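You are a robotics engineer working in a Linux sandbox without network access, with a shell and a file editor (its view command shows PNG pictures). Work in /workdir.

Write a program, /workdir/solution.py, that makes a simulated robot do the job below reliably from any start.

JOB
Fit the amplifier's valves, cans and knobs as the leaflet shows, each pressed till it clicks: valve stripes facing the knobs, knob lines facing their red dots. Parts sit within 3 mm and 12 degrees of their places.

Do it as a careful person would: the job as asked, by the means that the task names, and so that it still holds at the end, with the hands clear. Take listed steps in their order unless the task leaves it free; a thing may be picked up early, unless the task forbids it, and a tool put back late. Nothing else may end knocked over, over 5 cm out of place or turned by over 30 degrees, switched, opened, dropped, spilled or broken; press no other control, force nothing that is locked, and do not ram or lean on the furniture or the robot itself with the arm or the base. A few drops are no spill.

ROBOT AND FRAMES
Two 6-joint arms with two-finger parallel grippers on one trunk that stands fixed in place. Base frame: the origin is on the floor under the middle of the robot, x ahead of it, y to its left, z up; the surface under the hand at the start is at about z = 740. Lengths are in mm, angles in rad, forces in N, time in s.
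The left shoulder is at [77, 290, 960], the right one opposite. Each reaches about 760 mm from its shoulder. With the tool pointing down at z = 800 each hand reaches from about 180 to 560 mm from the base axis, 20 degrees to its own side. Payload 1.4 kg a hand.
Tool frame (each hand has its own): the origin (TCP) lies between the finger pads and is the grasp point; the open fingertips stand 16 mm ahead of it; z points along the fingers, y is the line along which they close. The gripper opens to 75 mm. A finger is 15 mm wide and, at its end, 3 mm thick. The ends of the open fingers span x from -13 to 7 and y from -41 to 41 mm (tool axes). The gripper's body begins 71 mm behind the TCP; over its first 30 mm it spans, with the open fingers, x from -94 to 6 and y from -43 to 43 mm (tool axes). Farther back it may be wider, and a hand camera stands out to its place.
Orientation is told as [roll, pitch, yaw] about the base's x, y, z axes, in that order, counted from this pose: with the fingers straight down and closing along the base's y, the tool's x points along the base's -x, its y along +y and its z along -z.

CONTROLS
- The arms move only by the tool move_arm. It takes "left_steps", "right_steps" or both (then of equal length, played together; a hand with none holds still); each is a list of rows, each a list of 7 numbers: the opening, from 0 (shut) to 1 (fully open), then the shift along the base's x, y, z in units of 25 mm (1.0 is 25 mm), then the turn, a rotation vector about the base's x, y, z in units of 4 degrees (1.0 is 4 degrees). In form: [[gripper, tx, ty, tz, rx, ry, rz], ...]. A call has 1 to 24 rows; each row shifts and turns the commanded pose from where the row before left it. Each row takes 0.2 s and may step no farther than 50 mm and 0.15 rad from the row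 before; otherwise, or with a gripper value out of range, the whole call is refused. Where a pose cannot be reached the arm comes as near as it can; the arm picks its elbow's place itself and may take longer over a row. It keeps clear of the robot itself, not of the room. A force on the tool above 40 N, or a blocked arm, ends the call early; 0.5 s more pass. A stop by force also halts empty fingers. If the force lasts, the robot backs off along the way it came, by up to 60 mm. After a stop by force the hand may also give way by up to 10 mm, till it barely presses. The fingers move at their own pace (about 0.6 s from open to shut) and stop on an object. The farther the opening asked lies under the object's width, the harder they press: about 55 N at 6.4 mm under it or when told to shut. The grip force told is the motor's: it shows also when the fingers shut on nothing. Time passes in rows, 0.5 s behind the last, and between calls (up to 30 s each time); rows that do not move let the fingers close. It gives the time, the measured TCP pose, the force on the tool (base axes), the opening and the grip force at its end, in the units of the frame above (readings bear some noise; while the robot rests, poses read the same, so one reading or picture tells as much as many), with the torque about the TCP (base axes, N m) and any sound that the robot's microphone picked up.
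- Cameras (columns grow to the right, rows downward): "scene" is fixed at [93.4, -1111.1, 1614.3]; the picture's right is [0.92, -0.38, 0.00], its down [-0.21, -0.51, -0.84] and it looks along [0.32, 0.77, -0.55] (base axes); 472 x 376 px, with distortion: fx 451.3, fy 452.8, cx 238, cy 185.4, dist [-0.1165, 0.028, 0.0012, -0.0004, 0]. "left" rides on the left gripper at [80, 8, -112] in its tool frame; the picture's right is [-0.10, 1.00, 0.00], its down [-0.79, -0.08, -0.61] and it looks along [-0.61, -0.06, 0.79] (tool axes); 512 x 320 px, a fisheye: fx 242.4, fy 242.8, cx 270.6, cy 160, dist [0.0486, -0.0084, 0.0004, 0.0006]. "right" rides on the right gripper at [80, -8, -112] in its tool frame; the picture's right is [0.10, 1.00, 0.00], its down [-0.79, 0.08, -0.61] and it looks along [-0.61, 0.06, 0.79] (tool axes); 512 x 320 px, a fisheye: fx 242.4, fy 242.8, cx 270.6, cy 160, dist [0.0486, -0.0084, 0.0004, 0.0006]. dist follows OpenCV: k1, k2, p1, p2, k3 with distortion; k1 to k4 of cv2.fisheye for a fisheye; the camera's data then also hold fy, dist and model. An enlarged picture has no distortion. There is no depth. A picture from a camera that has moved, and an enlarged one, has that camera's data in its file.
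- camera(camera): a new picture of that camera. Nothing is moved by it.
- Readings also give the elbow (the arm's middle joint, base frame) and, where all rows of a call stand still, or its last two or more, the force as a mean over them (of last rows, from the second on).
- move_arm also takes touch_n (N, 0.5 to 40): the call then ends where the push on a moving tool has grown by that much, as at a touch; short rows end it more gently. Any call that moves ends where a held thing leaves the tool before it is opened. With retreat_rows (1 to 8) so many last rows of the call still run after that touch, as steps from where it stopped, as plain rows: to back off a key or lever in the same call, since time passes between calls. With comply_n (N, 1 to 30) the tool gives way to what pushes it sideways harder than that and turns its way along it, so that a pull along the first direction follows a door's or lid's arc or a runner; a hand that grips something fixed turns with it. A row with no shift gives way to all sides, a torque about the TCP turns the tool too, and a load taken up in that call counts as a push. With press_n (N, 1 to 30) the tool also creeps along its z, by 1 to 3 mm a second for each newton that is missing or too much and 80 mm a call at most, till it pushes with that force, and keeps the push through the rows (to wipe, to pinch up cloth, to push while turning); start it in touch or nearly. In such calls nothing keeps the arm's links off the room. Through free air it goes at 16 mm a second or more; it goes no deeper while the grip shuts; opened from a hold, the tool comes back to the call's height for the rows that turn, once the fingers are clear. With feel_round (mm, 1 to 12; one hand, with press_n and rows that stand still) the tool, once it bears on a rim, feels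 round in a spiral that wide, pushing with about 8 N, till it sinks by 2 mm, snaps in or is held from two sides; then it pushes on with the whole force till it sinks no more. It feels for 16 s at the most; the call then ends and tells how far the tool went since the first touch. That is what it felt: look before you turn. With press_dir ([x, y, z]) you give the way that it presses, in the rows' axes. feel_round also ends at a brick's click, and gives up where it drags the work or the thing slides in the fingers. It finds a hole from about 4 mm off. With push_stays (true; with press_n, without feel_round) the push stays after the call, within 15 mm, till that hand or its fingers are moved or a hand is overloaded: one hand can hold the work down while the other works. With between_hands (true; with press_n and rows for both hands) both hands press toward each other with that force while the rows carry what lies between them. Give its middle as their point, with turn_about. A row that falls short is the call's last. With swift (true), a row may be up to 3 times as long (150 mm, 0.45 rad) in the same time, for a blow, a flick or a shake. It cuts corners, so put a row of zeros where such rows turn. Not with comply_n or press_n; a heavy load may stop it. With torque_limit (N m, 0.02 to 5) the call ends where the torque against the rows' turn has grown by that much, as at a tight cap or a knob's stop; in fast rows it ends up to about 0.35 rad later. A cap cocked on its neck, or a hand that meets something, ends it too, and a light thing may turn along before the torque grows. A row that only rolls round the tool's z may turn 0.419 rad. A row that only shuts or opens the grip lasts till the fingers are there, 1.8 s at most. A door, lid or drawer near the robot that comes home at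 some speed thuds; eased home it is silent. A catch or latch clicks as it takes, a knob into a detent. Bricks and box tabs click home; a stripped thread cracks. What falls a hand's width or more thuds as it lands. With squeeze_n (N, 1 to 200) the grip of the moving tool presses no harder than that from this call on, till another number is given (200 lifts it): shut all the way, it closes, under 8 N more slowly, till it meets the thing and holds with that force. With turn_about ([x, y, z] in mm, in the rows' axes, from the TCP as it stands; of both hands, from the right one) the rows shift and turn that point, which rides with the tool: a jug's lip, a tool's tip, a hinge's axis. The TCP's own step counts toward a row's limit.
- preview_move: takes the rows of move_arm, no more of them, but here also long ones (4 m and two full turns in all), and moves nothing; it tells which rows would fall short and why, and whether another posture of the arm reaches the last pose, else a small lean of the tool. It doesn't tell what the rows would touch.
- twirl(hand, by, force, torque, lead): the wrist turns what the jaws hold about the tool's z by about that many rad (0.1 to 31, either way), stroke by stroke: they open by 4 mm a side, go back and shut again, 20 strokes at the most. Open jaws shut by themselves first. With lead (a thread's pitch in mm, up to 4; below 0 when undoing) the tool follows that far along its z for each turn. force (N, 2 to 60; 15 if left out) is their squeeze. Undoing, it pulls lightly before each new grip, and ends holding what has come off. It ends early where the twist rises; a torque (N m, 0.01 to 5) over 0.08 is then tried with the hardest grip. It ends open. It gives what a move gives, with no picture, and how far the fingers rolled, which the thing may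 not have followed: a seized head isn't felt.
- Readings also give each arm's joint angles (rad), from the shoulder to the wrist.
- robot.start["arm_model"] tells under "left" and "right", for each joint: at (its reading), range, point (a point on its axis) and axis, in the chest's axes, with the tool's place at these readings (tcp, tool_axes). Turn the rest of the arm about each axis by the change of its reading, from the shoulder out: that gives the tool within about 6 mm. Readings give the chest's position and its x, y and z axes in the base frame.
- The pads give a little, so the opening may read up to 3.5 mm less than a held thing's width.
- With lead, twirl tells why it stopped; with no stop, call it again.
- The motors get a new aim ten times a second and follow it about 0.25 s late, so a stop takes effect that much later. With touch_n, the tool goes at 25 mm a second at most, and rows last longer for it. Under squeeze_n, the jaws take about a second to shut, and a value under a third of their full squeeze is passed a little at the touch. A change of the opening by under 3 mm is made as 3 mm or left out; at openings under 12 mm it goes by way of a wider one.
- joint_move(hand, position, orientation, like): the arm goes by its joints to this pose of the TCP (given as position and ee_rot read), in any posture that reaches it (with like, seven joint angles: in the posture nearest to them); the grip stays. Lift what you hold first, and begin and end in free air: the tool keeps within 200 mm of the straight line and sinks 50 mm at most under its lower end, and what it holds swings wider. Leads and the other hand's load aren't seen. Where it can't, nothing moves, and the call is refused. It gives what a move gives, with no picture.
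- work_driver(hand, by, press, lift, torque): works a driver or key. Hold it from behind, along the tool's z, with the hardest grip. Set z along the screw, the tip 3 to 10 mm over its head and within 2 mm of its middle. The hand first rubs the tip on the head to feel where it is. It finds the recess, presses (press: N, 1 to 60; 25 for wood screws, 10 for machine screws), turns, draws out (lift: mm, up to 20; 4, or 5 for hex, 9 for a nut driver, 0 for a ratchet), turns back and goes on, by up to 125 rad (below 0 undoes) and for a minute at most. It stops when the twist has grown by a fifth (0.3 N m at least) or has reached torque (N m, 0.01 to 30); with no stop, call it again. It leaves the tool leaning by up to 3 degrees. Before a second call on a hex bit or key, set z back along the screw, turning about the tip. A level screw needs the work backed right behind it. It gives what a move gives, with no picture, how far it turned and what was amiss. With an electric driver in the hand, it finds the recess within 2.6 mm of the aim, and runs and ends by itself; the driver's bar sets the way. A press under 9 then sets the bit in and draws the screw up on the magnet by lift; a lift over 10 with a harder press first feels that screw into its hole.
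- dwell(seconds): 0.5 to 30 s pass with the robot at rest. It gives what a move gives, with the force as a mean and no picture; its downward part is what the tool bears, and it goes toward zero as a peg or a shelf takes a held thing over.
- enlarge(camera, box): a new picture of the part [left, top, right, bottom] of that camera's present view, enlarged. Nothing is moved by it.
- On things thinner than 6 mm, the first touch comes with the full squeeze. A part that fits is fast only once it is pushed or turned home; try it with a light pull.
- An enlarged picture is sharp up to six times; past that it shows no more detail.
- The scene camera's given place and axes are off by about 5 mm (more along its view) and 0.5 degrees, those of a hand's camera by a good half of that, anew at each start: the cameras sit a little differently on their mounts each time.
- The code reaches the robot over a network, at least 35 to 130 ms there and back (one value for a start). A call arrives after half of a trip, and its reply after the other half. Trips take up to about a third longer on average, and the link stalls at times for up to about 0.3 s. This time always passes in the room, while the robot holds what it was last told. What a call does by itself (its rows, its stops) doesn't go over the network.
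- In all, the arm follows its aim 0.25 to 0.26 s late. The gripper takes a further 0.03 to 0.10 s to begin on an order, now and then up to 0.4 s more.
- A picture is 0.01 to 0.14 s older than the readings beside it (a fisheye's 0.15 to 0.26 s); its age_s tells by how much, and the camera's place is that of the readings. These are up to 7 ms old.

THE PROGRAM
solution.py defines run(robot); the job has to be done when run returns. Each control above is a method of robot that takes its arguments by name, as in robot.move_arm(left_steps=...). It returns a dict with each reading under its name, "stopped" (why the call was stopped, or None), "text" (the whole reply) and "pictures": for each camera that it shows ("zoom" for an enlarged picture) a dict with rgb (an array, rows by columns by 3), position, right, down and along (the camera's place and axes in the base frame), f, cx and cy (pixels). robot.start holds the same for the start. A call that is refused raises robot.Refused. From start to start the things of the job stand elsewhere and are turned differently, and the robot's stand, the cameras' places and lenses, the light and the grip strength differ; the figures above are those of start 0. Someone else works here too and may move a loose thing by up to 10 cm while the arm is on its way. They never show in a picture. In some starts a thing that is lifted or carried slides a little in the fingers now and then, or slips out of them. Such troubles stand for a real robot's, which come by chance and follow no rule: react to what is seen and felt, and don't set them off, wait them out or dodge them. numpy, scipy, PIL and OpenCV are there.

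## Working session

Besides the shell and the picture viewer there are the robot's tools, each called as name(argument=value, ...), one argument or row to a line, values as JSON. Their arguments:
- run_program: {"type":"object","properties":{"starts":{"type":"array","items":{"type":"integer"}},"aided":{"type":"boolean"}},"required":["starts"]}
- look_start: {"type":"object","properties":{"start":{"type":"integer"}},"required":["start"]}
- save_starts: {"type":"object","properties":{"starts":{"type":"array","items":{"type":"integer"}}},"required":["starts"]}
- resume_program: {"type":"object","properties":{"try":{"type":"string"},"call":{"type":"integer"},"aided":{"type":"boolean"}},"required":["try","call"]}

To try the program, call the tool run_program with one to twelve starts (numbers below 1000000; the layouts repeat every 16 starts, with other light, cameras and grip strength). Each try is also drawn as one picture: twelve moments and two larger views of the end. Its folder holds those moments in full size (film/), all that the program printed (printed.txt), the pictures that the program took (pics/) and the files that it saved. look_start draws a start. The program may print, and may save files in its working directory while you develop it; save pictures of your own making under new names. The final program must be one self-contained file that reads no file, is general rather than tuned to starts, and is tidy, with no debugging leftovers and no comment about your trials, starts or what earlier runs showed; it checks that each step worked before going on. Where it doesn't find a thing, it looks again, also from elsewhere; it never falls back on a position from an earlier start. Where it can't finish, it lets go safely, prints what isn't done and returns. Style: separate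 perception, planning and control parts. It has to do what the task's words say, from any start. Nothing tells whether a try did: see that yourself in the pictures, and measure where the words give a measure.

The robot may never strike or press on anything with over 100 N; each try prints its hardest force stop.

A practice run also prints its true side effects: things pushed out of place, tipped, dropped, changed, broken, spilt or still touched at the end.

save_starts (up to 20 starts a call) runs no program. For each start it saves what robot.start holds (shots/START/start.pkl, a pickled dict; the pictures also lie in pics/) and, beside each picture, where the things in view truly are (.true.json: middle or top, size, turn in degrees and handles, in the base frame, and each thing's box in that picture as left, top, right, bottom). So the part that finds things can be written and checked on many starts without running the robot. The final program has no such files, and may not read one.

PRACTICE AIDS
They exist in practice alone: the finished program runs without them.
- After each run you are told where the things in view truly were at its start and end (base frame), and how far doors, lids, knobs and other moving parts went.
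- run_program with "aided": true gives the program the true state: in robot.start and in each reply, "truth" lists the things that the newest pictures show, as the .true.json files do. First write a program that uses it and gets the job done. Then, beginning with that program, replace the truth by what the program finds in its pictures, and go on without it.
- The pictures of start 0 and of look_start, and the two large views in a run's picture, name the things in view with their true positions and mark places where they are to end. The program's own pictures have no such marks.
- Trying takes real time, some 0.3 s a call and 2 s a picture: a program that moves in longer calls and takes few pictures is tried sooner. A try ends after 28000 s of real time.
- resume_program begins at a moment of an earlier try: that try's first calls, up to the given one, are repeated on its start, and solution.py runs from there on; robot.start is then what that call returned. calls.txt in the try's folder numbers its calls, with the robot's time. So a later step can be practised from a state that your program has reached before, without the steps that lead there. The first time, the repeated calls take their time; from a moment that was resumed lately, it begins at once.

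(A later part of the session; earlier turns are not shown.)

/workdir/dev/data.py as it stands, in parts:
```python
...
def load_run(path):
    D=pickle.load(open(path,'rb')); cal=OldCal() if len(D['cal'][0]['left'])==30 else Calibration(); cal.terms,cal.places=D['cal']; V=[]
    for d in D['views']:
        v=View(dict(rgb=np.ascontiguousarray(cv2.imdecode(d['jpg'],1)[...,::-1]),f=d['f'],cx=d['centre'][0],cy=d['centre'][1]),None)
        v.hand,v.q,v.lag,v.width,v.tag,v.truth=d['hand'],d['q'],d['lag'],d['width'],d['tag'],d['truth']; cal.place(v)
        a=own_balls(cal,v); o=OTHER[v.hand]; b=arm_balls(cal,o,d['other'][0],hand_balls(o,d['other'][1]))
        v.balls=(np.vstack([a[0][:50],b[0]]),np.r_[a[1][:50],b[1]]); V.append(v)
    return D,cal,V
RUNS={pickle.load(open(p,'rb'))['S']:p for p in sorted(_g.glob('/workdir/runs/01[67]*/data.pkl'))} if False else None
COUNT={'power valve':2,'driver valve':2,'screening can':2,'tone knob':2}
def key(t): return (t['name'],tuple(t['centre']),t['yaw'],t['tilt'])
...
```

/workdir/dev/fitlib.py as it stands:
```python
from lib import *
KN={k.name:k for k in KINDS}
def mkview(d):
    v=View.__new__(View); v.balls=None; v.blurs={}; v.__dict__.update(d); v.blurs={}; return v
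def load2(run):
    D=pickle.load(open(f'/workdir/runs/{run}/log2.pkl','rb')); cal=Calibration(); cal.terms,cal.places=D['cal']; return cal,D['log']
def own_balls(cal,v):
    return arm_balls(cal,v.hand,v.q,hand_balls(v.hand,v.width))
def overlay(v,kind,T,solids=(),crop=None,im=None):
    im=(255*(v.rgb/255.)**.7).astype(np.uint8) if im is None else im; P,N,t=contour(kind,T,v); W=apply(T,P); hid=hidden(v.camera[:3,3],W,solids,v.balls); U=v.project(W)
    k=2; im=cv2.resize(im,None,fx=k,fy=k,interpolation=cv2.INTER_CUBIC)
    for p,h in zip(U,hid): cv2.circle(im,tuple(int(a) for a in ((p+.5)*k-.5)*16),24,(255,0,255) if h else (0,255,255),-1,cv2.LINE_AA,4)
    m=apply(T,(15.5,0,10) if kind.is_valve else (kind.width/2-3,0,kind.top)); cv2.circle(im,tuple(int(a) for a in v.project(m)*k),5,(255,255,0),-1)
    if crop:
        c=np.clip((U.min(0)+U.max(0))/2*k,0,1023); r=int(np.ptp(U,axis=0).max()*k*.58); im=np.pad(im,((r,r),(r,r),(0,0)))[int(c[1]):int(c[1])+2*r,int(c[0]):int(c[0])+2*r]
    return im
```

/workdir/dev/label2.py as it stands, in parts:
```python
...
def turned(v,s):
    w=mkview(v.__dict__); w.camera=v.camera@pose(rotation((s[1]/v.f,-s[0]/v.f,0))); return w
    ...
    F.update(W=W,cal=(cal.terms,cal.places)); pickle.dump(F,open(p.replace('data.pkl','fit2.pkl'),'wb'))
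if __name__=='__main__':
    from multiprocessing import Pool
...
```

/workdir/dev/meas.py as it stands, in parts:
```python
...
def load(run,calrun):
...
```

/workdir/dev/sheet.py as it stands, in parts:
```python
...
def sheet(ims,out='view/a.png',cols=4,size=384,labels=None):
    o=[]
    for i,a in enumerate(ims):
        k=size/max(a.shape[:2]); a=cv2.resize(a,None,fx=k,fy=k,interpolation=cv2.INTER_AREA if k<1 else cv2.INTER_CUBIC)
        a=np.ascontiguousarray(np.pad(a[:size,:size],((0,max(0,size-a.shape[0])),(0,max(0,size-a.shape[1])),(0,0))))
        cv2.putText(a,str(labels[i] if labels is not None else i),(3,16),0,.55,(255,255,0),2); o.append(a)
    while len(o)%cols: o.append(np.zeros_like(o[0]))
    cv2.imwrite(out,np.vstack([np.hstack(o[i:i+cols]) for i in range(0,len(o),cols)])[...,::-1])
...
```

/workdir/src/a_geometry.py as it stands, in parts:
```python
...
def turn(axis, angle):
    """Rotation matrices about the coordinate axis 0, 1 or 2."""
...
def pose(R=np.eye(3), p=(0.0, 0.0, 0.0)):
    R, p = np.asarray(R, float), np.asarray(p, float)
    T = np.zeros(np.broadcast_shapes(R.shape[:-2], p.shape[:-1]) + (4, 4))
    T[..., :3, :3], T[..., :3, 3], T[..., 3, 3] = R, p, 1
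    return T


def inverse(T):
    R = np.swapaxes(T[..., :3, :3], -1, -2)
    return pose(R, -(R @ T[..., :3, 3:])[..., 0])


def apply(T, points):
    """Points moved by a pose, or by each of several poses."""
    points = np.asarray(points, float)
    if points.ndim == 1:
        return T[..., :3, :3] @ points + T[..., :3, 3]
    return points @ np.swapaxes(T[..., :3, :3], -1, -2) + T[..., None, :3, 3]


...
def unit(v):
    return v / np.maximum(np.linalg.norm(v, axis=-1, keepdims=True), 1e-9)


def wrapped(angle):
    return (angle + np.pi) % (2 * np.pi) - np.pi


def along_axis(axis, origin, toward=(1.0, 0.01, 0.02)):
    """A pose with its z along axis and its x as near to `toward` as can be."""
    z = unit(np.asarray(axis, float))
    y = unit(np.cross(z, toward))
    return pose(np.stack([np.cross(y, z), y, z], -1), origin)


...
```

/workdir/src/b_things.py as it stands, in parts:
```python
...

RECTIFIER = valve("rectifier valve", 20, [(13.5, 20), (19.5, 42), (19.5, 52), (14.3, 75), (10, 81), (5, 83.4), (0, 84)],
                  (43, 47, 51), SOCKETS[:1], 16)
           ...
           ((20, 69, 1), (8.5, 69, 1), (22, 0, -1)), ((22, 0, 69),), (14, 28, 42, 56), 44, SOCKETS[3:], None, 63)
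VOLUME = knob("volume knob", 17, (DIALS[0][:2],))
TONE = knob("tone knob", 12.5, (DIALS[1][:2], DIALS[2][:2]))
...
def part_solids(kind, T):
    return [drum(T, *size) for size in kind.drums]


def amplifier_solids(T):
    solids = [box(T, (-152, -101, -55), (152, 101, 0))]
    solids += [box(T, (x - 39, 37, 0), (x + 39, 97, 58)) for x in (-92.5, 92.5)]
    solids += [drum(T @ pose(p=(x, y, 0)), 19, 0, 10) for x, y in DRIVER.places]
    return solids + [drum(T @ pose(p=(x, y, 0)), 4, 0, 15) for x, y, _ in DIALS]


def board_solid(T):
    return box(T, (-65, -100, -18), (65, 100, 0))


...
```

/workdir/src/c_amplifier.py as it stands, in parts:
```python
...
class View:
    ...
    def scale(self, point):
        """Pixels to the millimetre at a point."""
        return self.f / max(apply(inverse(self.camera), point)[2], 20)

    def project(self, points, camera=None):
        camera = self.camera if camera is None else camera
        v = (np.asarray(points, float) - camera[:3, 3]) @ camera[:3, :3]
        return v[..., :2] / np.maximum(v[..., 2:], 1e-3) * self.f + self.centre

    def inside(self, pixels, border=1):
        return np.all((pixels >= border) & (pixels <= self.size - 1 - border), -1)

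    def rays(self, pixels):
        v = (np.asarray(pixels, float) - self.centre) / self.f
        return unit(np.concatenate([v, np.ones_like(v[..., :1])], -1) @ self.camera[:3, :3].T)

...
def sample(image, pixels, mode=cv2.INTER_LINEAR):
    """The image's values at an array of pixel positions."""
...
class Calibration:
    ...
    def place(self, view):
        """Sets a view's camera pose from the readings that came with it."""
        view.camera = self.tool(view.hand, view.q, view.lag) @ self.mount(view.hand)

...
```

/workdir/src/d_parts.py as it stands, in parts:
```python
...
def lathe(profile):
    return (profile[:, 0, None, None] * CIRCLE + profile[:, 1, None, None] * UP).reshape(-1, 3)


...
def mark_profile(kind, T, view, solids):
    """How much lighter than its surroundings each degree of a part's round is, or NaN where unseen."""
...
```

```bash
cd /workdir; cat >> dev/data.py <<'E'
def load_fit(p):
    D,cal,V=load_run(p); F=pickle.load(open(p.replace('data.pkl','fit2.pkl'),'rb')); cal.terms,cal.places=F['cal']
    for v in V:
        c0=v.camera; cal.place(v); v.balls=(apply(v.camera@inverse(c0),v.balls[0]),v.balls[1])
    return D,cal,V,F
E
cat > dev/t20.py <<'E'
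from data import *
import glob
ims=[]
for n,p in enumerate(sorted(glob.glob('/workdir/runs/01[67]*/data.pkl'))):
    D,cal,V,F=load_fit(p); k=[k for k in F['inst'] if 'leaf' in k[0]]; amp=F['inst'][0]; print(F['S'],[x[1:3] for x in k],end='; ')
    T=F['W']@pose(turn(2,k[0][2]*DEG),(*k[0][1][:2],740))
    P=apply(T,np.array([(x,y,z) for x in (-210,210) for y,z in ((-96.5,0),(37.5,265),(96.5,0))]))
    if n%2: continue
    def sc(v): 
        U=v.project(np.vstack([np.linspace(P[a],P[b],10) for a,b in ((0,1),(3,4),(0,2),(3,5),(1,4))])); return v.inside(U).sum()
    v=max(V,key=sc); im=v.rgb.copy(); U=v.project(P)
    for a,b in ((0,1),(3,4),(0,2),(3,5),(1,4),(0,3),(2,5)):
        for u in v.project(np.linspace(P[a],P[b],60)):
            if v.inside(u): cv2.circle(im,tuple(int(x) for x in u),1,(255,0,255),-1)
    ims.append(im)
sheet(ims,cols=4,size=400)
E
python dev/t20.py
```

```text
0 [((784.0, -41.0, 873.0), -83.0)]; 1 [((812.0, 64.0, 873.0), -88.0)]; 2 [((808.0, -21.0, 873.0), -92.0)]; 3 [((804.0, 51.0, 873.0), -94.0)]; 4 [((812.0, 115.0, 873.0), -92.0)]; 5 [((800.0, -137.0, 873.0), -94.0)]; 6 [((765.0, -175.0, 873.0), -91.0)]; 7 [((814.0, 115.0, 873.0), -92.0)]; 8 [((812.0, 62.0, 873.0), -88.0)]; 9 [((815.0, -167.0, 873.0), -90.0)]; 10 [((777.0, -87.0, 873.0), -85.0)]; 12 [((837.0, -59.0, 873.0), -90.0)]; 13 [((796.0, 6.0, 873.0), -91.0)]; 14 [((801.0, 219.0, 873.0), -94.0)]; 15 [((848.0, -44.0, 873.0), -87.0)]; 11 [((801.0, -48.0, 873.0), -88.0)]; 
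```

View /workdir/view/a.png

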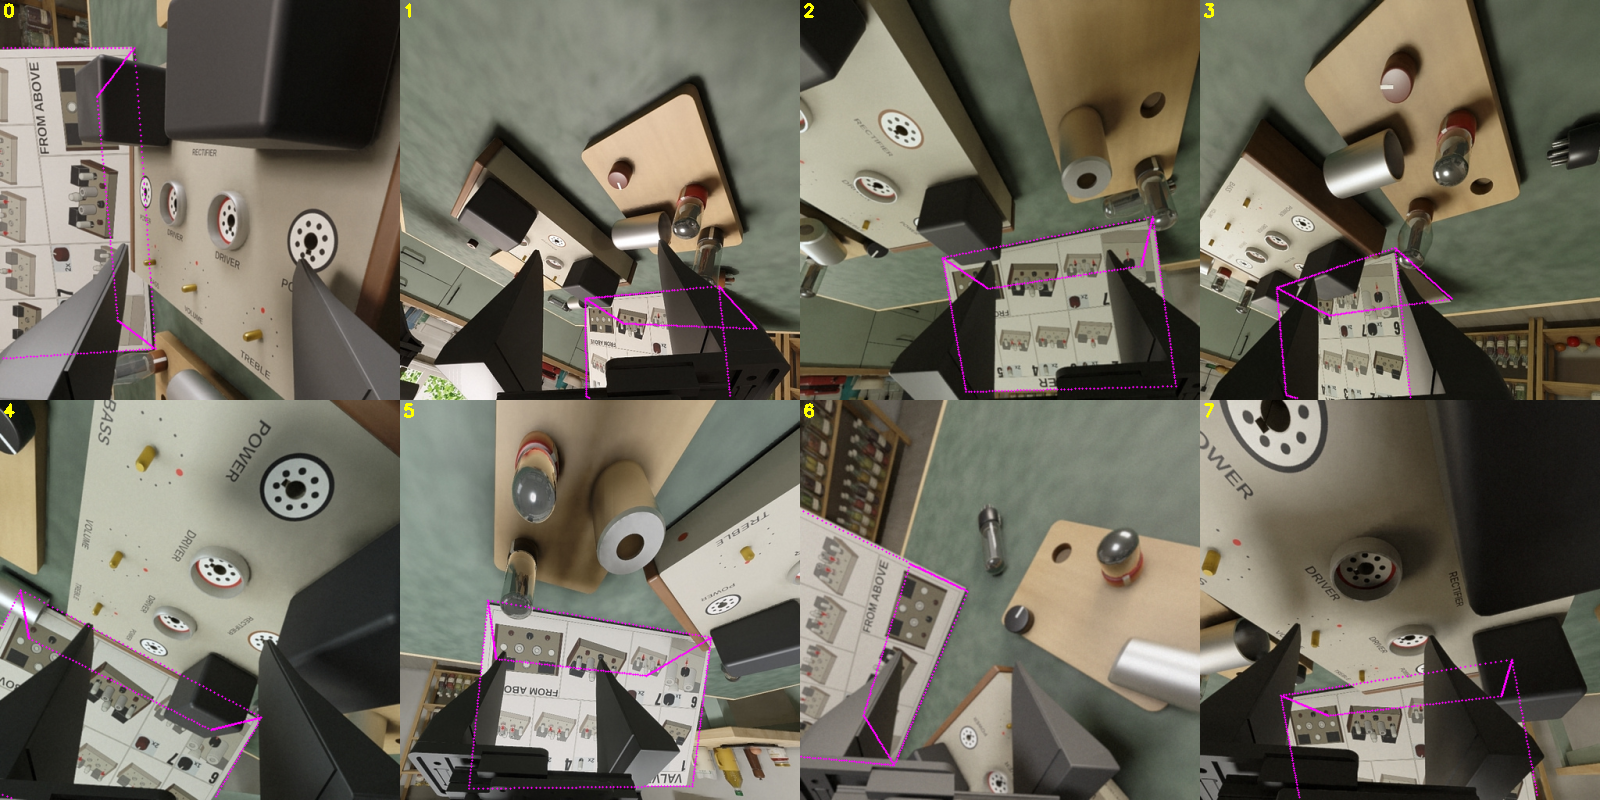

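```bash
cd /workdir; cat > dev/label3.py <<'E'
from label2 import *
def solids_of(F,cal,i,k):
    return amplifier_solids(cal.amplifier)+[board_solid(pose(turn(2,b[2]*DEG),apply(F['W'],np.add(b[1],9*UP)))) for b in F['inst'] if 'board' in b[0]]+[s for k2 in F['H'][i] if k2!=k and k2 in F['fit'] and np.linalg.norm(np.subtract(k2[1],k[1]))<200 for s in part_solids(KN[k2[0]],F['fit'][k2]['T'])[-2:]]
def do(p):
    D,cal,V,F=load_fit(p); out=[]; tex=[]
    for j,(k,o) in enumerate(F['fit'].items()):
        kind=KN[k[0]]; T=o['T']
        if kind is CAN: continue
        c=apply(T,kind.middle); ids=[i for i,(s,val,sh) in o['shift'].items() if val>.35 and sh>.3 and V[i].scale(c)>.9]
        vs=[turned(V[i],o['shift'][i][0]) for i in ids]; P=np.array([mark_profile(kind,T,v,solids_of(F,cal,i,k)) for i,v in zip(ids,vs)]+[np.full(360,np.nan)])
        n=np.sum(~np.isnan(P),0); m=np.nansum(np.clip(P,-.1,.5),0)/(n+1.); a=np.argmax(ndimage.gaussian_filter1d(m,2,mode='wrap')); o['mark']=(a*DEG,m[a],n[a],n)
        if k[3]<3:
            out.append(f"{k[0][:4]} {wrapped(a*DEG)/DEG:.0f}({m[a]:.2f})")
            for v,pr in zip(vs,P):
                if pr[a]>.2 and v.scale(c)>1.8:
                    Tm=T@pose(turn(2,a*DEG)); u,w=np.meshgrid(np.arange(-8,8,.2),np.arange(-3,25,.2))
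                    G=np.stack([15.3*np.cos(u/15.3),15.3*np.sin(u/15.3),w],-1) if kind.is_valve else np.stack([w-3,u,u*0+18.2],-1)
                    tex.append((k[0],sample(v.rgb,v.project(apply(Tm,G.reshape(-1,3))).reshape(u.shape+(2,)))))
        else: out.append(f"[{j} {k[0][:4]}{k[3]} {m[a]:.2f} n{n[a]} up{(T[:3,:3]@turn(2,a*DEG))[2,0]:.1f}]")
    print(F['S'],*out,flush=True); pickle.dump(F,open(p.replace('data.pkl','fit2.pkl'),'wb')); return tex
if __name__=='__main__':
    from multiprocessing import Pool
    tex=sum(Pool(2).map(do,sorted(glob.glob(sys.argv[1])),1),[])
    sheet([np.median([t for n,t in tex if n==k.name],0).astype(np.uint8) for k in KINDS if k is not CAN],cols=5,size=280)
E
time python dev/label3.py '/workdir/runs/01[67]*/data.pkl'
```

```text
1 driv 3(0.40) tone 0(0.07) volu 1(0.19) tone -2(0.13) [6 rect84 0.02 n9 up0.9] [7 powe90 0.05 n1 up0.0] [8 powe90 0.43 n11 up0.1] [9 driv92 0.20 n1 up-0.1]
0 rect 1(0.45) driv 2(0.30) driv -1(0.34) tone -1(0.13) volu -1(0.15) tone 3(0.10) tone 0(0.09) [7 powe90 0.03 n11 up1.0] [8 powe90 0.25 n1 up0.1]
2 powe -1(0.42) driv 1(0.24) driv 0(0.35) tone -2(0.05) [4 volu180 0.00 n0 up-0.0] [5 tone180 0.00 n0 up-0.0] [6 rect84 0.00 n0 up-1.0] [7 powe90 0.01 n1 up-0.6]
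3 powe 0(0.26) powe 1(0.42) driv -1(0.36) tone -2(0.04) volu -1(0.16) tone -2(0.11) [6 rect84 0.05 n9 up0.9] [7 driv92 0.14 n1 up-0.2]
4 powe 0(0.37) powe 0(0.33) tone 0(0.10) [4 tone180 0.00 n0 up0.0] [5 rect85 0.01 n9 up1.0] [6 driv92 0.39 n10 up1.0] [7 driv92 0.25 n1 up-0.4] [9 volu47 0.22 n8 up0.7]
5 rect 2(0.34) powe 0(0.38) driv 4(0.20) tone -3(0.15) volu 0(0.13) [6 tone180 0.00 n0 up-0.0] [7 powe90 0.09 n5 up1.0] [8 driv92 0.24 n3 up0.6]
6 rect -2(0.13) powe 1(0.33) driv 1(0.27) driv 0(0.15) tone 1(0.12) volu 2(0.18) tone 2(0.18) [7 powe90 0.02 n8 up1.0]
7 driv 1(0.32) driv 0(0.42) [3 tone180 0.00 n0 up0.0] volu -5(0.13) tone 0(0.07) [6 rect85 0.37 n5 up0.3] [7 powe90 0.06 n1 up-0.5] [8 powe90 0.33 n2 up-0.5]
8 driv -1(0.28) [2 tone180 0.00 n0 up-0.0] volu -1(0.12) [4 rect84 0.04 n1 up-0.5] [5 powe90 0.20 n1 up-0.3] [6 powe91 0.08 n5 up0.9] [7 driv92 0.19 n1 up0.0] [9 tone87 -0.02 n7 up-0.3]
9 rect 0(0.40) powe 1(0.40) driv 0(0.40) tone -1(0.08) [4 volu180 0.00 n0 up-0.0] tone -2(0.12) [6 powe91 0.00 n0 up-1.0] [7 driv92 0.32 n6 up0.3]
10 rect 1(0.41) powe 1(0.31) driv 1(0.31) driv 0(0.30) [6 tone180 0.00 n0 up-0.0] volu 1(0.13) tone -2(0.13) [9 powe90 0.00 n0 up-1.0]
12 powe 2(0.40) driv -1(0.36) tone -1(0.18) volu -1(0.11) tone -2(0.14) [5 rect85 0.03 n1 up-0.7] [6 powe90 0.14 n1 up-0.5] [7 driv92 0.00 n0 up-0.1]
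14 rect 0(0.25) powe 1(0.42) driv 2(0.33) tone 0(0.15) volu 2(0.18) [6 powe84 0.01 n10 up0.7] [7 driv92 0.00 n0 up-1.0] [9 tone90 0.00 n0 up-1.0]
13 driv 0(0.24) tone 1(0.07) volu 3(0.09) [3 rect87 0.23 n2 up0.2] [4 powe91 0.14 n1 up-0.6] [5 powe90 0.27 n2 up-0.4] [6 driv92 0.03 n1 up-0.1] [9 tone90 0.06 n1 up0.1]
15 driv 0(0.29) tone -2(0.06) volu 1(0.13) tone -2(0.13) [4 rect85 0.01 n8 up0.9] [5 powe90 0.07 n6 up0.8] [6 powe90 0.23 n1 up0.5] [7 driv92 0.17 n4 up-0.1]
11 rect 2(0.44) powe 0(0.31) powe 1(0.43) driv 2(0.34) tone -1(0.18) volu -1(0.13) tone -2(0.24) [9 driv93 0.13 n12 up1.0]
real	0m21.948s
user	0m41.680s
sys	0m1.141s
```

View /workdir/view/a.png

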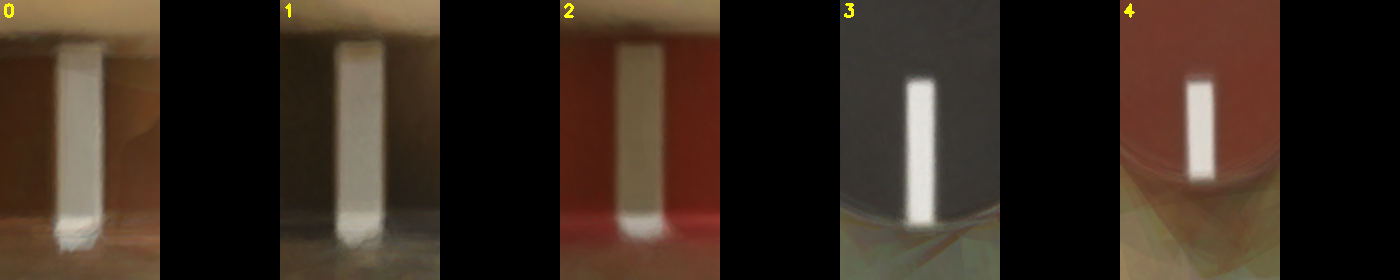

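```bash
cd /workdir; cat > dev/render.py <<'E'
from label2 import *
CLS={'rectifier valve':3,'power valve':4,'driver valve':5,'screening can':7,'volume knob':8,'tone knob':9}  # 0 other 1 board 2 leaflet 6 glass
def poly(v,P,hull=True):
    c=apply(inverse(v.camera),P); m=np.zeros(tuple(v.size[::-1]),np.uint8)
    if c[:,2].max()<15: return m>0
    if c[:,2].min()<15:
        a,b=P[c[:,2]>=15],P[c[:,2]<15]; za,zb=c[c[:,2]>=15,2],c[c[:,2]<15,2]; t=((za[:,None]-15)/(za[:,None]-zb))[...,None]; P=np.vstack([a,(a[:,None]*(1-t)+b*t).reshape(-1,3)])
    U=np.clip(v.project(P),-8000,8000).astype(np.float32); H=cv2.convexHull(U)[:,0]; lo=np.clip(H.min(0),0,v.size).astype(int); hi=np.clip(H.max(0)+2,0,v.size).astype(int)
    if (hi<=lo).any(): return m>0
    big=np.zeros(tuple((hi-lo)[::-1]*4),np.uint8); cv2.fillConvexPoly(big,np.round(((H-lo+.5)*4-.5)*16).astype(np.int32),255,cv2.LINE_8,4)
    m[lo[1]:hi[1],lo[0]:hi[0]]=cv2.resize(big,tuple(hi-lo),interpolation=cv2.INTER_AREA); return m>150
def hit_box(o,d,s):
    oo=apply(inverse(s.pose),o); dd=d@s.pose[:3,:3]; dd=np.where(abs(dd)<1e-9,1e-9,dd); a,b=(-np.array(s.half)-oo)/dd,(np.array(s.half)-oo)/dd; return np.minimum(a,b).max(-1)
def hit_turned(o,d,T,prof):
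    oo=apply(inverse(T),o); dd=d@T[:3,:3]; t0=-(oo-[0,0,prof[:,1].mean()])@dd.T; ts=t0[:,None]+np.arange(-55,55,1.5); P=oo+dd[:,None]*ts[...,None]
    g=np.maximum(np.hypot(P[...,0],P[...,1])-np.interp(P[...,2],prof[:,1],prof[:,0]),np.maximum(prof[0,1]-P[...,2],P[...,2]-prof[-1,1])); return ts[np.arange(len(ts)),np.argmin(np.maximum(g,0),1)]
def band(m,r):
    k=cv2.getStructuringElement(cv2.MORPH_ELLIPSE,(2*int(r+.5)+1,)*2); return cv2.morphologyEx(m.astype(np.uint8),cv2.MORPH_GRADIENT,k)>0
def corners(s): return apply(s.pose,np.array(list(itertools.product((-1,1),repeat=3)))*s.half)
def render(v,amp,boards,leaf,parts,robot=None):
    """parts: (kind,T,shift,sure,mark) with mark = angle | 'low' | None"""
    sh=tuple(v.size[::-1]); L=np.zeros(sh,np.uint8); Z=np.full(sh,1e4,np.float32); A=np.zeros(sh,np.uint8); ID=np.full(sh,-1); o=v.camera[:3,3]; grid=np.stack(np.meshgrid(np.arange(sh[1]),np.arange(sh[0])),-1)
    def put(m,z,c,i=-1):
        w=np.zeros(sh,bool); w[m]=z<Z[m]; Z[m]=np.minimum(Z[m],z); L[w]=c; A[w]=0; ID[w]=i; return w
    def far(P): return np.linalg.norm(P-o)
    if leaf is not None:
        P=apply(leaf,np.array([(x,y,z) for x in (-210,210) for y,z in ((-96.5,0),(37.5,265),(96.5,0))])); L[poly(v,P)]=255; m=poly(v,P[[0,1,3,4]]); L[m]=2; L[band(m,6*v.scale(P[[0,1,3,4]].mean(0))+1)]=255
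    for b in boards:
        P=apply(b,np.vstack([10*CIRCLE[::3]+(x,y,z) for x in (-55,55) for y in (-90,90) for z in (-18,0)])); m=poly(v,P); put(m,hit_box(o,v.rays(grid[m]),board_solid(b))+6,1); L[band(m,min(2*v.scale(b[:3,3]),8)+.5)]=255
    for s in amplifier_solids(amp)[:3]:
        m=poly(v,corners(s))
        if m.any():
            bd=band(m,min(3*v.scale(s.pose[:3,3]),12))&(L>0); put(m,hit_box(o,v.rays(grid[m]),s)+3,0); L[bd]=255
    for j,(kind,T,s,sure,mark) in sorted(enumerate(parts),key=lambda p:-far(apply(p[1][1],p[1][0].middle))):
        c=apply(T,kind.middle)
        if apply(inverse(v.camera),c)[2]<30 or not v.inside(v.project(c),-60*v.scale(c)): continue
        w=turned(v,s); eye=apply(inverse(T),o); whole=np.zeros(sh,bool); z0=Z.copy()
        if kind.is_valve and not (T[2,2]>.99 and min(abs(T[2,3]-758),abs(T[2,3]-795))<3):
            m=poly(w,apply(T,lathe(np.array([(10.3,-12.),(10.3,0)])))); put(m,hit_turned(o,w.rays(grid[m]),T,np.array([(10.3,-12.),(10.3,0)]))+2,255)
        for n,prof in enumerate(kind.pieces):
            m=poly(w,apply(T,lathe(prof)))
            if m.any():
                st=np.flatnonzero(m.ravel()); sub=st[::3]; z=np.interp(st,sub,hit_turned(o,w.rays(grid.reshape(-1,2)[sub]),T,prof)); whole|=put(m,z,6 if n else CLS[kind.name],j)
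        if kind.is_valve and T[2,2]>.99 and abs(T[2,3]-795)<12 and kind is DRIVER and np.linalg.norm(apply(inverse(amp),T[:3,3])[:2]-np.array(DRIVER.places),axis=1).min()<5:
            L[poly(w,apply(pose(p=(*T[:2,3],795)),lathe(np.array([(19,0),(19,9.)]))))&(L==CLS[kind.name])]=255
        me=(ID==j)&(L==CLS[kind.name]); R=kind.pieces[0][0,0]
        if not kind.is_valve and eye[2]>kind.top: A[poly(w,apply(T,kind.pieces[0][-1,0]*CIRCLE+kind.top*UP))&me]|=1
        if eye[2]<0: A[poly(w,apply(T,R*CIRCLE))&me]|=2
        if kind is not CAN:
            if mark is None: A[me]|=8
            elif kind.is_valve:
                h=kind.pieces[0][-1,1]; strip=lambda a,b: apply(T,np.array([(15.4*np.cos(t),15.4*np.sin(t),z) for t in (a,b) for z in (1,h)])); face=lambda a: unit(eye-15*np.array([np.cos(a),np.sin(a),.6]))@(np.cos(a),np.sin(a),0)
                if mark=='low':
                    for a in np.arange(0,360,10)*DEG:
                        if (T[:3,:3]@(np.cos(a),np.sin(a),0))[2]<.35 and face(a)>-.1: A[poly(w,strip(a-.12,a+.12))]|=8
                elif face(mark)>-.15:
                    m=poly(w,strip(mark-.143,mark+.143)); A[m&(ID==j)]|=4 if face(mark)>.1 else 8
            elif eye[2]>kind.top: A[poly(w,apply(T@pose(turn(2,mark)),np.array([(x,y,18.2) for x in (2,R-.5) for y in (-1.4,1.4)])))&(ID==j)]|=4
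        if not sure: bd=band(whole,1.8*v.scale(c)); L[bd]=255; A[whole]|=8
    if v.balls is not None:
        C=apply(inverse(v.camera),v.balls[0]); fr=np.zeros(sh,bool); core=np.zeros(sh,bool)
        for P,c,r in zip(v.balls[0],C,v.balls[1]):
            if c[2]<5 or np.linalg.norm(c)<r+2 or not v.inside(v.project(P),-3*r*v.f/c[2]): continue
            Tt=along_axis(P-o,P); k=np.linalg.norm(c)/np.sqrt(c@c-r*r); m=poly(v,apply(Tt,CIRCLE[::4]*(r*k+1.5+.06*r))); fr|=m&(np.linalg.norm(c)-r-2<Z)
        L[fr&(L>0)]=255
    A[L==255]|=8
    return L,A
def pack(v,L,A,cs):
    sc=[(*v.project(c),v.scale(c),k) for c,k in cs if v.inside(v.project(c),-5) and apply(inverse(v.camera),c)[2]>30]
    return dict(jpg=cv2.imencode('.jpg',v.rgb,[cv2.IMWRITE_JPEG_QUALITY,94,cv2.IMWRITE_JPEG_SAMPLING_FACTOR,cv2.IMWRITE_JPEG_SAMPLING_FACTOR_444])[1],lab=cv2.imencode('.png',np.dstack([L,A,A*0]))[1],parts=sc,scale=v.f/max(v.camera[2,3]-770,120)*max(-v.camera[2,2],.5))
def do(p):
    D,cal,V,F=load_fit(p); W=F['W']; out=[]
    for i,v in enumerate(V):
        H=F['H'][i]; parts=[]; good=[o['shift'][i][0] for o in F['fit'].values() if i in o['shift'] and o['shift'][i][1]>.45 and o['shift'][i][2]>.4]; med=np.median(good,0) if good else np.zeros(2)
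        for k in H:
            if k in F['fit']:
                o=F['fit'][k]; s,val,sh=o['shift'].get(i,(0,0,0)); sure=val>.42 and sh>.25; kind=KN[k[0]]; m=o.get('mark')
                mark=0. if k[3]<3 or k[3]>177 or kind is CAN else m[0] if m[1]>.18 and m[2]>=2 else 'low' if kind.is_valve and (m[1]<.12 or (o['T'][:3,:3]@turn(2,m[0]))[2,0]<.2) else None
                parts.append((kind,o['T'],s if sure else med,sure,mark))
        pz=lambda k,z:W@pose(turn(2,k[2]*DEG),(*k[1][:2],z))
        L,A=render(turned(v,med),cal.amplifier,[pz(k,758) for k in H if 'board' in k[0]],[pz(k,740) for k in H if 'leaf' in k[0]][0],[(a,b,c-med,d,e) for a,b,c,d,e in parts])
        out.append(pack(v,L,A,[(apply(T,k.middle),CLS[k.name]) for k,T,*_ in parts]))
    pickle.dump(out,open(f"/workdir/train/{p.split('/')[-2]}.pkl",'wb'))
PAL=np.array([(0,0,0),(160,110,0),(90,90,255),(255,140,0),(0,255,0),(255,0,0),(0,220,255),(255,255,255),(200,0,255),(255,130,170)]+[(70,70,70)]*246,np.uint8)
def show(rgb,L,A):
    im=(rgb*.6+PAL[L]*.4).astype(np.uint8); im[A&1>0]//=np.uint8([1,1,4]); im[A&2>0]//=np.uint8([4,1,1]); im[A&4>0]=(255,255,0); return im
if __name__=='__main__':
    from multiprocessing import Pool
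    os.makedirs('/workdir/train',exist_ok=True); Pool(2).map(do,sorted(glob.glob(sys.argv[1])),1)
E
time python dev/render.py '/workdir/runs/01[67]*/data.pkl'; cat > dev/t21.py <<'E'
from render import *
rng=np.random.default_rng(int(sys.argv[2])); ims=[]; fs=sorted(glob.glob(sys.argv[1]))
for n in range(15):
    D=pickle.load(open(fs[n%len(fs)],'rb')); d=D[rng.integers(len(D))]; l=cv2.imdecode(d['lab'],1); ims.append(show(cv2.imdecode(d['jpg'],1),l[...,0],l[...,1]))
sheet(ims,cols=5,size=340)
E
python dev/t21.py 'train/*' 1; du -sh train
```

```text
88M	train
real	1m27.278s
user	2m48.688s
sys	0m1.999s
```

View /workdir/view/a.png

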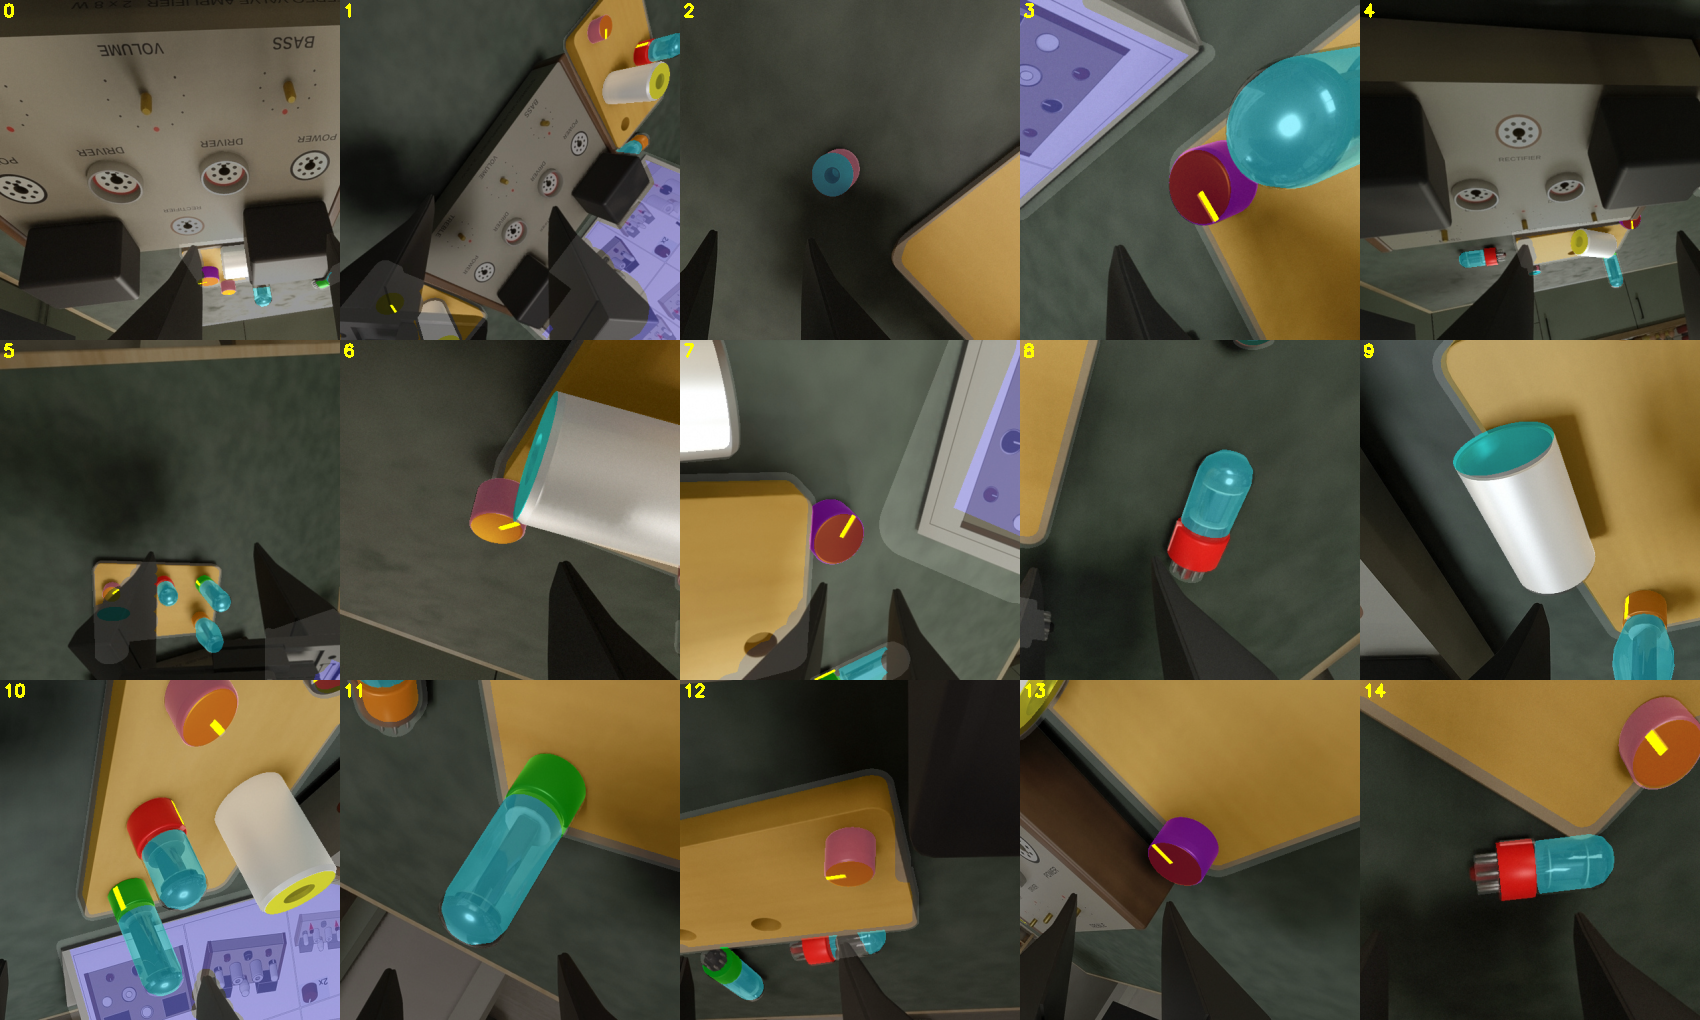

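```bash
cd /workdir; sed -i 's/a\[0\]\[:50\]/a[0][:70]/; s/a\[1\]\[:50\]/a[1][:70]/' dev/data.py; python dev/render.py '/workdir/runs/01[67]*/data.pkl'
cat > dev/net.py <<'E'
import os; os.environ['OMP_NUM_THREADS']=os.environ['OPENBLAS_NUM_THREADS']='1'
import numpy as np, cv2, pickle, glob, sys, time
from scipy.linalg.blas import sgemm
cv2.setNumThreads(1); F=np.float32
# (kernel, in, out)
SH=[(3,12,24),(3,24,24),(1,96,32),(3,32,32),(1,128,32),(3,32,32),(1,128,32),(3,32,32),(3,32,32),(3,32,32),(3,32,24),(3,24,24),(1,24,13)]
def init(rng): return [a for i,(k,c,o) in enumerate(SH) for a in ((rng.normal(size=(k*k*c,o))*np.sqrt(2/(k*k*c))*(.4 if i in (1,3,5,7,8,9,11,12) else 1)).astype(F),np.zeros(o,F))]
def fold(x): H,W,C=x.shape; return x.reshape(H//2,2,W//2,2,C).transpose(0,2,1,3,4).reshape(H//2,W//2,4*C)
def unfold(x): H,W,C=x.shape; return x.reshape(H,W,2,2,C//4).transpose(0,2,1,3,4).reshape(2*H,2*W,C//4)
def up(x): return cv2.resize(x,None,fx=2,fy=2,interpolation=cv2.INTER_LINEAR)
def upT(g): return cv2.sepFilter2D(g,-1,F([.25,.75,.75,.25]),F([.25,.75,.75,.25]),anchor=(1,1),borderType=cv2.BORDER_REPLICATE)[::2,::2]
def padflat(x):
    H,W,C=x.shape; p=np.zeros((H+3,W+2,C),F); p[1:H+1,1:W+1]=x; return p.reshape(-1,C)
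def conv3(p,H,W,w):
    n=H*(W+2); o=None
    for t in range(9):
        s=(t//3)*(W+2)+t%3; o=sgemm(1.,w[t].T,p[s:s+n].T) if o is None else sgemm(1.,w[t].T,p[s:s+n].T,1.,o,overwrite_c=1)
    return o.T.reshape(H,W+2,-1)[:,:W]
def fwd(P,x,tape=None):
    def L(i,x,act=True):
        k,c,o=SH[i]; H,W,_=x.shape
        if k==3: p=padflat(x); y=conv3(p,H,W,P[2*i].reshape(9,c,o))+P[2*i+1]
        else: p=x.reshape(-1,c); y=(p@P[2*i]+P[2*i+1]).reshape(H,W,o)
        if act: np.maximum(y,0,out=y)
        if tape is not None: tape[i]=(p,y if act else None)
        return y
    a=L(0,fold(x)); a=a+L(1,a); b=L(2,fold(a)); b=b+L(3,b); c=L(4,fold(b)); c=c+L(5,c); d=L(6,fold(c)); d=d+L(7,d); d=d+L(8,d)
    c=c+up(d); c=c+L(9,c); b=L(10,b+up(c)); a=a+up(b); a=a+L(11,a); return L(12,a,False)
def bwd(P,G,tape,g):
    def B(i,g,need=True):
        k,c,o=SH[i]; p,y=tape[i]; H,W,_=g.shape
        if y is not None: g=g*(y>0)
        if k==1: g2=g.reshape(-1,o); G[2*i]+=p.T@g2; G[2*i+1]+=np.ones(len(g2),F)@g2; return (g2@P[2*i].T).reshape(H,W,c)
        q=padflat(g); n=H*(W+2); g2=q[W+3:W+3+n]; G[2*i+1]+=np.ones(n,F)@g2; Gw=G[2*i].reshape(9,c,o)
        for t in range(9): s=(t//3)*(W+2)+t%3; Gw[t]+=p[s:s+n].T@g2
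        if need: return conv3(q,H,W,np.ascontiguousarray(P[2*i].reshape(9,c,o)[::-1].transpose(0,2,1)))
    a=B(12,g); a=a+B(11,a); b=B(10,upT(a)); c=upT(b); c=c+B(9,c); d=upT(c); d=d+B(8,d); d=d+B(7,d)
    c=c+unfold(B(6,d)); c=c+B(5,c); b=b+unfold(B(4,c)); b=b+B(3,b); a=a+unfold(B(2,b)); a=a+B(1,a); B(0,a,False)
MIX=F([[.4,3,1.5],[.4,-3,1.5],[.4,0,-3]])
def prep(rgb): return (np.log(rgb+F(12))-F(4.5))@MIX
def probs(y):
    e=np.exp(y[...,:10]-y[...,:10].max(-1,keepdims=True)); return np.concatenate([e/e.sum(-1,keepdims=True),1/(1+np.exp(-np.clip(y[...,10:],-30,30)))],-1)
N=160; EYE=np.zeros((256,10),F); EYE[:10]=np.eye(10)
def crops(d,rng,n):
    rgb=cv2.imdecode(d['jpg'],1); lab=cv2.imdecode(d['lab'],1); out=[]
    for _ in range(n):
        if d['parts'] and rng.random()<.7:
            w=np.array([min(p[2],2.5)*(1.5 if p[3]>7 else 1) for p in d['parts']]); x,y,s,_=d['parts'][rng.choice(len(w),p=w/w.sum())]; c=np.array([x,y]); jit=40
        else: c=rng.uniform(40,472,2); s=d['scale']; jit=0
        k=min(np.exp(rng.uniform(np.log(.8),np.log(2.6)))/s,rng.uniform(.9,1.3)); k=max(k,.33); c=np.clip(c+rng.normal(size=2)*jit/k*.7,50/k,511-50/k)
        a=rng.uniform(0,6.283); R=np.array([[np.cos(a),-np.sin(a)],[np.sin(a),np.cos(a)]])@np.diag([rng.choice([-1,1]),1])/k; M=np.c_[R,c-R@[N/2-.5]*1 if False else c-R@np.full(2,N/2-.5)]
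        src=cv2.GaussianBlur(rgb,(0,0),.4/k) if k<.75 else rgb
        im=cv2.warpAffine(src,M,(N,N),flags=cv2.INTER_LINEAR|cv2.WARP_INVERSE_MAP,borderMode=cv2.BORDER_REPLICATE).astype(F); l=cv2.warpAffine(lab,M,(N,N),flags=cv2.INTER_NEAREST|cv2.WARP_INVERSE_MAP,borderValue=(255,8,0))
        if rng.random()<.3: im=cv2.GaussianBlur(im,(0,0),rng.uniform(.4,1.1))
        g=im.mean(-1,keepdims=True); im=np.maximum(g+(im-g)*F(np.exp(rng.normal()*.12)),0); im=110*(im/110)**F(np.exp(rng.normal()*.12))*np.exp(rng.normal()*.25+rng.normal(size=3)*[.05,.025,.06]).astype(F)
        if rng.random()<.3: im*=np.exp(cv2.resize(rng.normal(size=(4,4)).astype(F),(N,N),interpolation=cv2.INTER_CUBIC)*.2)[...,None]
        if rng.random()<.4: im+=cv2.GaussianBlur(rng.standard_normal((N,N,3),F),(0,0),rng.uniform(.3,1))*rng.uniform(0,7)
        out.append((np.clip(im,0,255).astype(np.uint8),l))
    return out
def loss(y,l):
    L,A=l[...,0],l[...,1]; half=lambda m:cv2.resize(m,(N//2,N//2),interpolation=cv2.INTER_AREA)
    f=fold(L[...,None]); t=(EYE[f[...,0]]+EYE[f[...,1]]+EYE[f[...,2]]+EYE[f[...,3]])*F(.25); ok=half((L!=255).astype(F))>.99
    part=t[...,3:].sum(-1); w=ok*(F(.5)+F(1.5)*(cv2.dilate(part,np.ones((7,7),np.uint8))>0)+F(2)*(cv2.dilate(t[...,8:].sum(-1),np.ones((5,5),np.uint8))>0)).astype(F)
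    ta=half(np.stack([A&1,A>>1&1,A>>2&1],-1).astype(F)); wa=np.stack([w,w,w*(half((A>>3&1).astype(F))==0)*F(3)],-1); p=probs(y)
    g=np.concatenate([(p[...,:10]-t)*w[...,None],(p[...,10:]-ta)*wa],-1)/F(N*N/4)
    return g,np.array([-(w*(t*np.log(p[...,:10]+1e-7)).sum(-1)).mean(),*(wa*(p[...,10:]-ta)**2).mean((0,1))])
def ortho(G):
    X=G/(np.linalg.norm(G)+1e-9)
    for _ in range(5): A=X.T@X; X=3.4445*X+X@(-4.775*A+2.0315*A@A)
    return X
if __name__=='__main__':
    out,steps,lr=sys.argv[1],int(sys.argv[2]),float(sys.argv[3]); rng=np.random.default_rng(int(time.time())); P=pickle.load(open(sys.argv[4],'rb')) if len(sys.argv)>4 else init(rng)
    D=[d for f in sorted(glob.glob('/workdir/train/*.pkl')) for d in pickle.load(open(f,'rb'))]; print(len(D),sum(p.size for p in P),flush=True)
    M=[p*0 for p in P]; V=[p*0 for p in P]; buf=[]; acc=0; t0=time.time(); BS=12
    for it in range(1,steps+1):
        while len(buf)<300: buf+=crops(D[rng.integers(len(D))],rng,4)
        G=[p*0 for p in P]
        for _ in range(BS):
            im,l=buf.pop(rng.integers(len(buf))); tape={}; g,ls=loss(fwd(P,prep(im),tape),l); bwd(P,G,tape,g.astype(F)); acc=acc+ls
        r=lr*min(it/100,1,(1-it/steps)/.7+.005); nrm=np.sqrt(sum((g*g).sum() for g in G)); run=nrm if it==1 else .98*run+.02*min(nrm,2*run); k=min(1,1.5*run/nrm)
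        for i,(p,g,m,v) in enumerate(zip(P,G,M,V)):
            g=g*F(k); m*=.92; m+=.08*g
            if p.ndim==2 and i<len(P)-2: p*=1-r*.02; p-=r*ortho(.92*m+.08*g)
            else: v*=.99; v+=.01*g*g; p-=r*.25*m/(np.sqrt(v/(1-.99**it))+1e-8)
        if it%250==0: print(it,round(time.time()-t0),(acc/250/BS).round(4),flush=True); acc=0; pickle.dump(P,open(out,'wb'))
E
cat > dev/t22.py <<'E'
from net import *
rng=np.random.default_rng(0); P=init(rng); D=pickle.load(open('train/016_start32.pkl','rb')); t=time.time(); C=crops(D[30],rng,4); print('crop',(time.time()-t)/4); im,l=C[0]
for _ in range(2):
    t=time.time(); tape={}; y=fwd(P,prep(im),tape); t1=time.time(); g,ls=loss(y,l); t2=time.time(); G=[p*0 for p in P]; bwd(P,G,tape,g); print(t1-t,t2-t1,time.time()-t2,g.dtype)
for i in (0,4,12,14,20):
    d=G[i]/np.linalg.norm(G[i]); Q=[p.copy() for p in P]; Q[i]+=d*1e-3; print(((fwd(Q,prep(im))-y)*g).sum()/1e-3,np.linalg.norm(G[i]))
E
python dev/t22.py
```

```text
crop 0.0039670467376708984
0.011604785919189453 0.0023975372314453125 0.009634971618652344 float32
0.004400014877319336 0.002238750457763672 0.008985042572021484 float32
2.322837 2.3173459
2.4790838 2.4730475
1.5025787 1.5018396
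1.1856236 1.1858929
7.203889 7.202131
```

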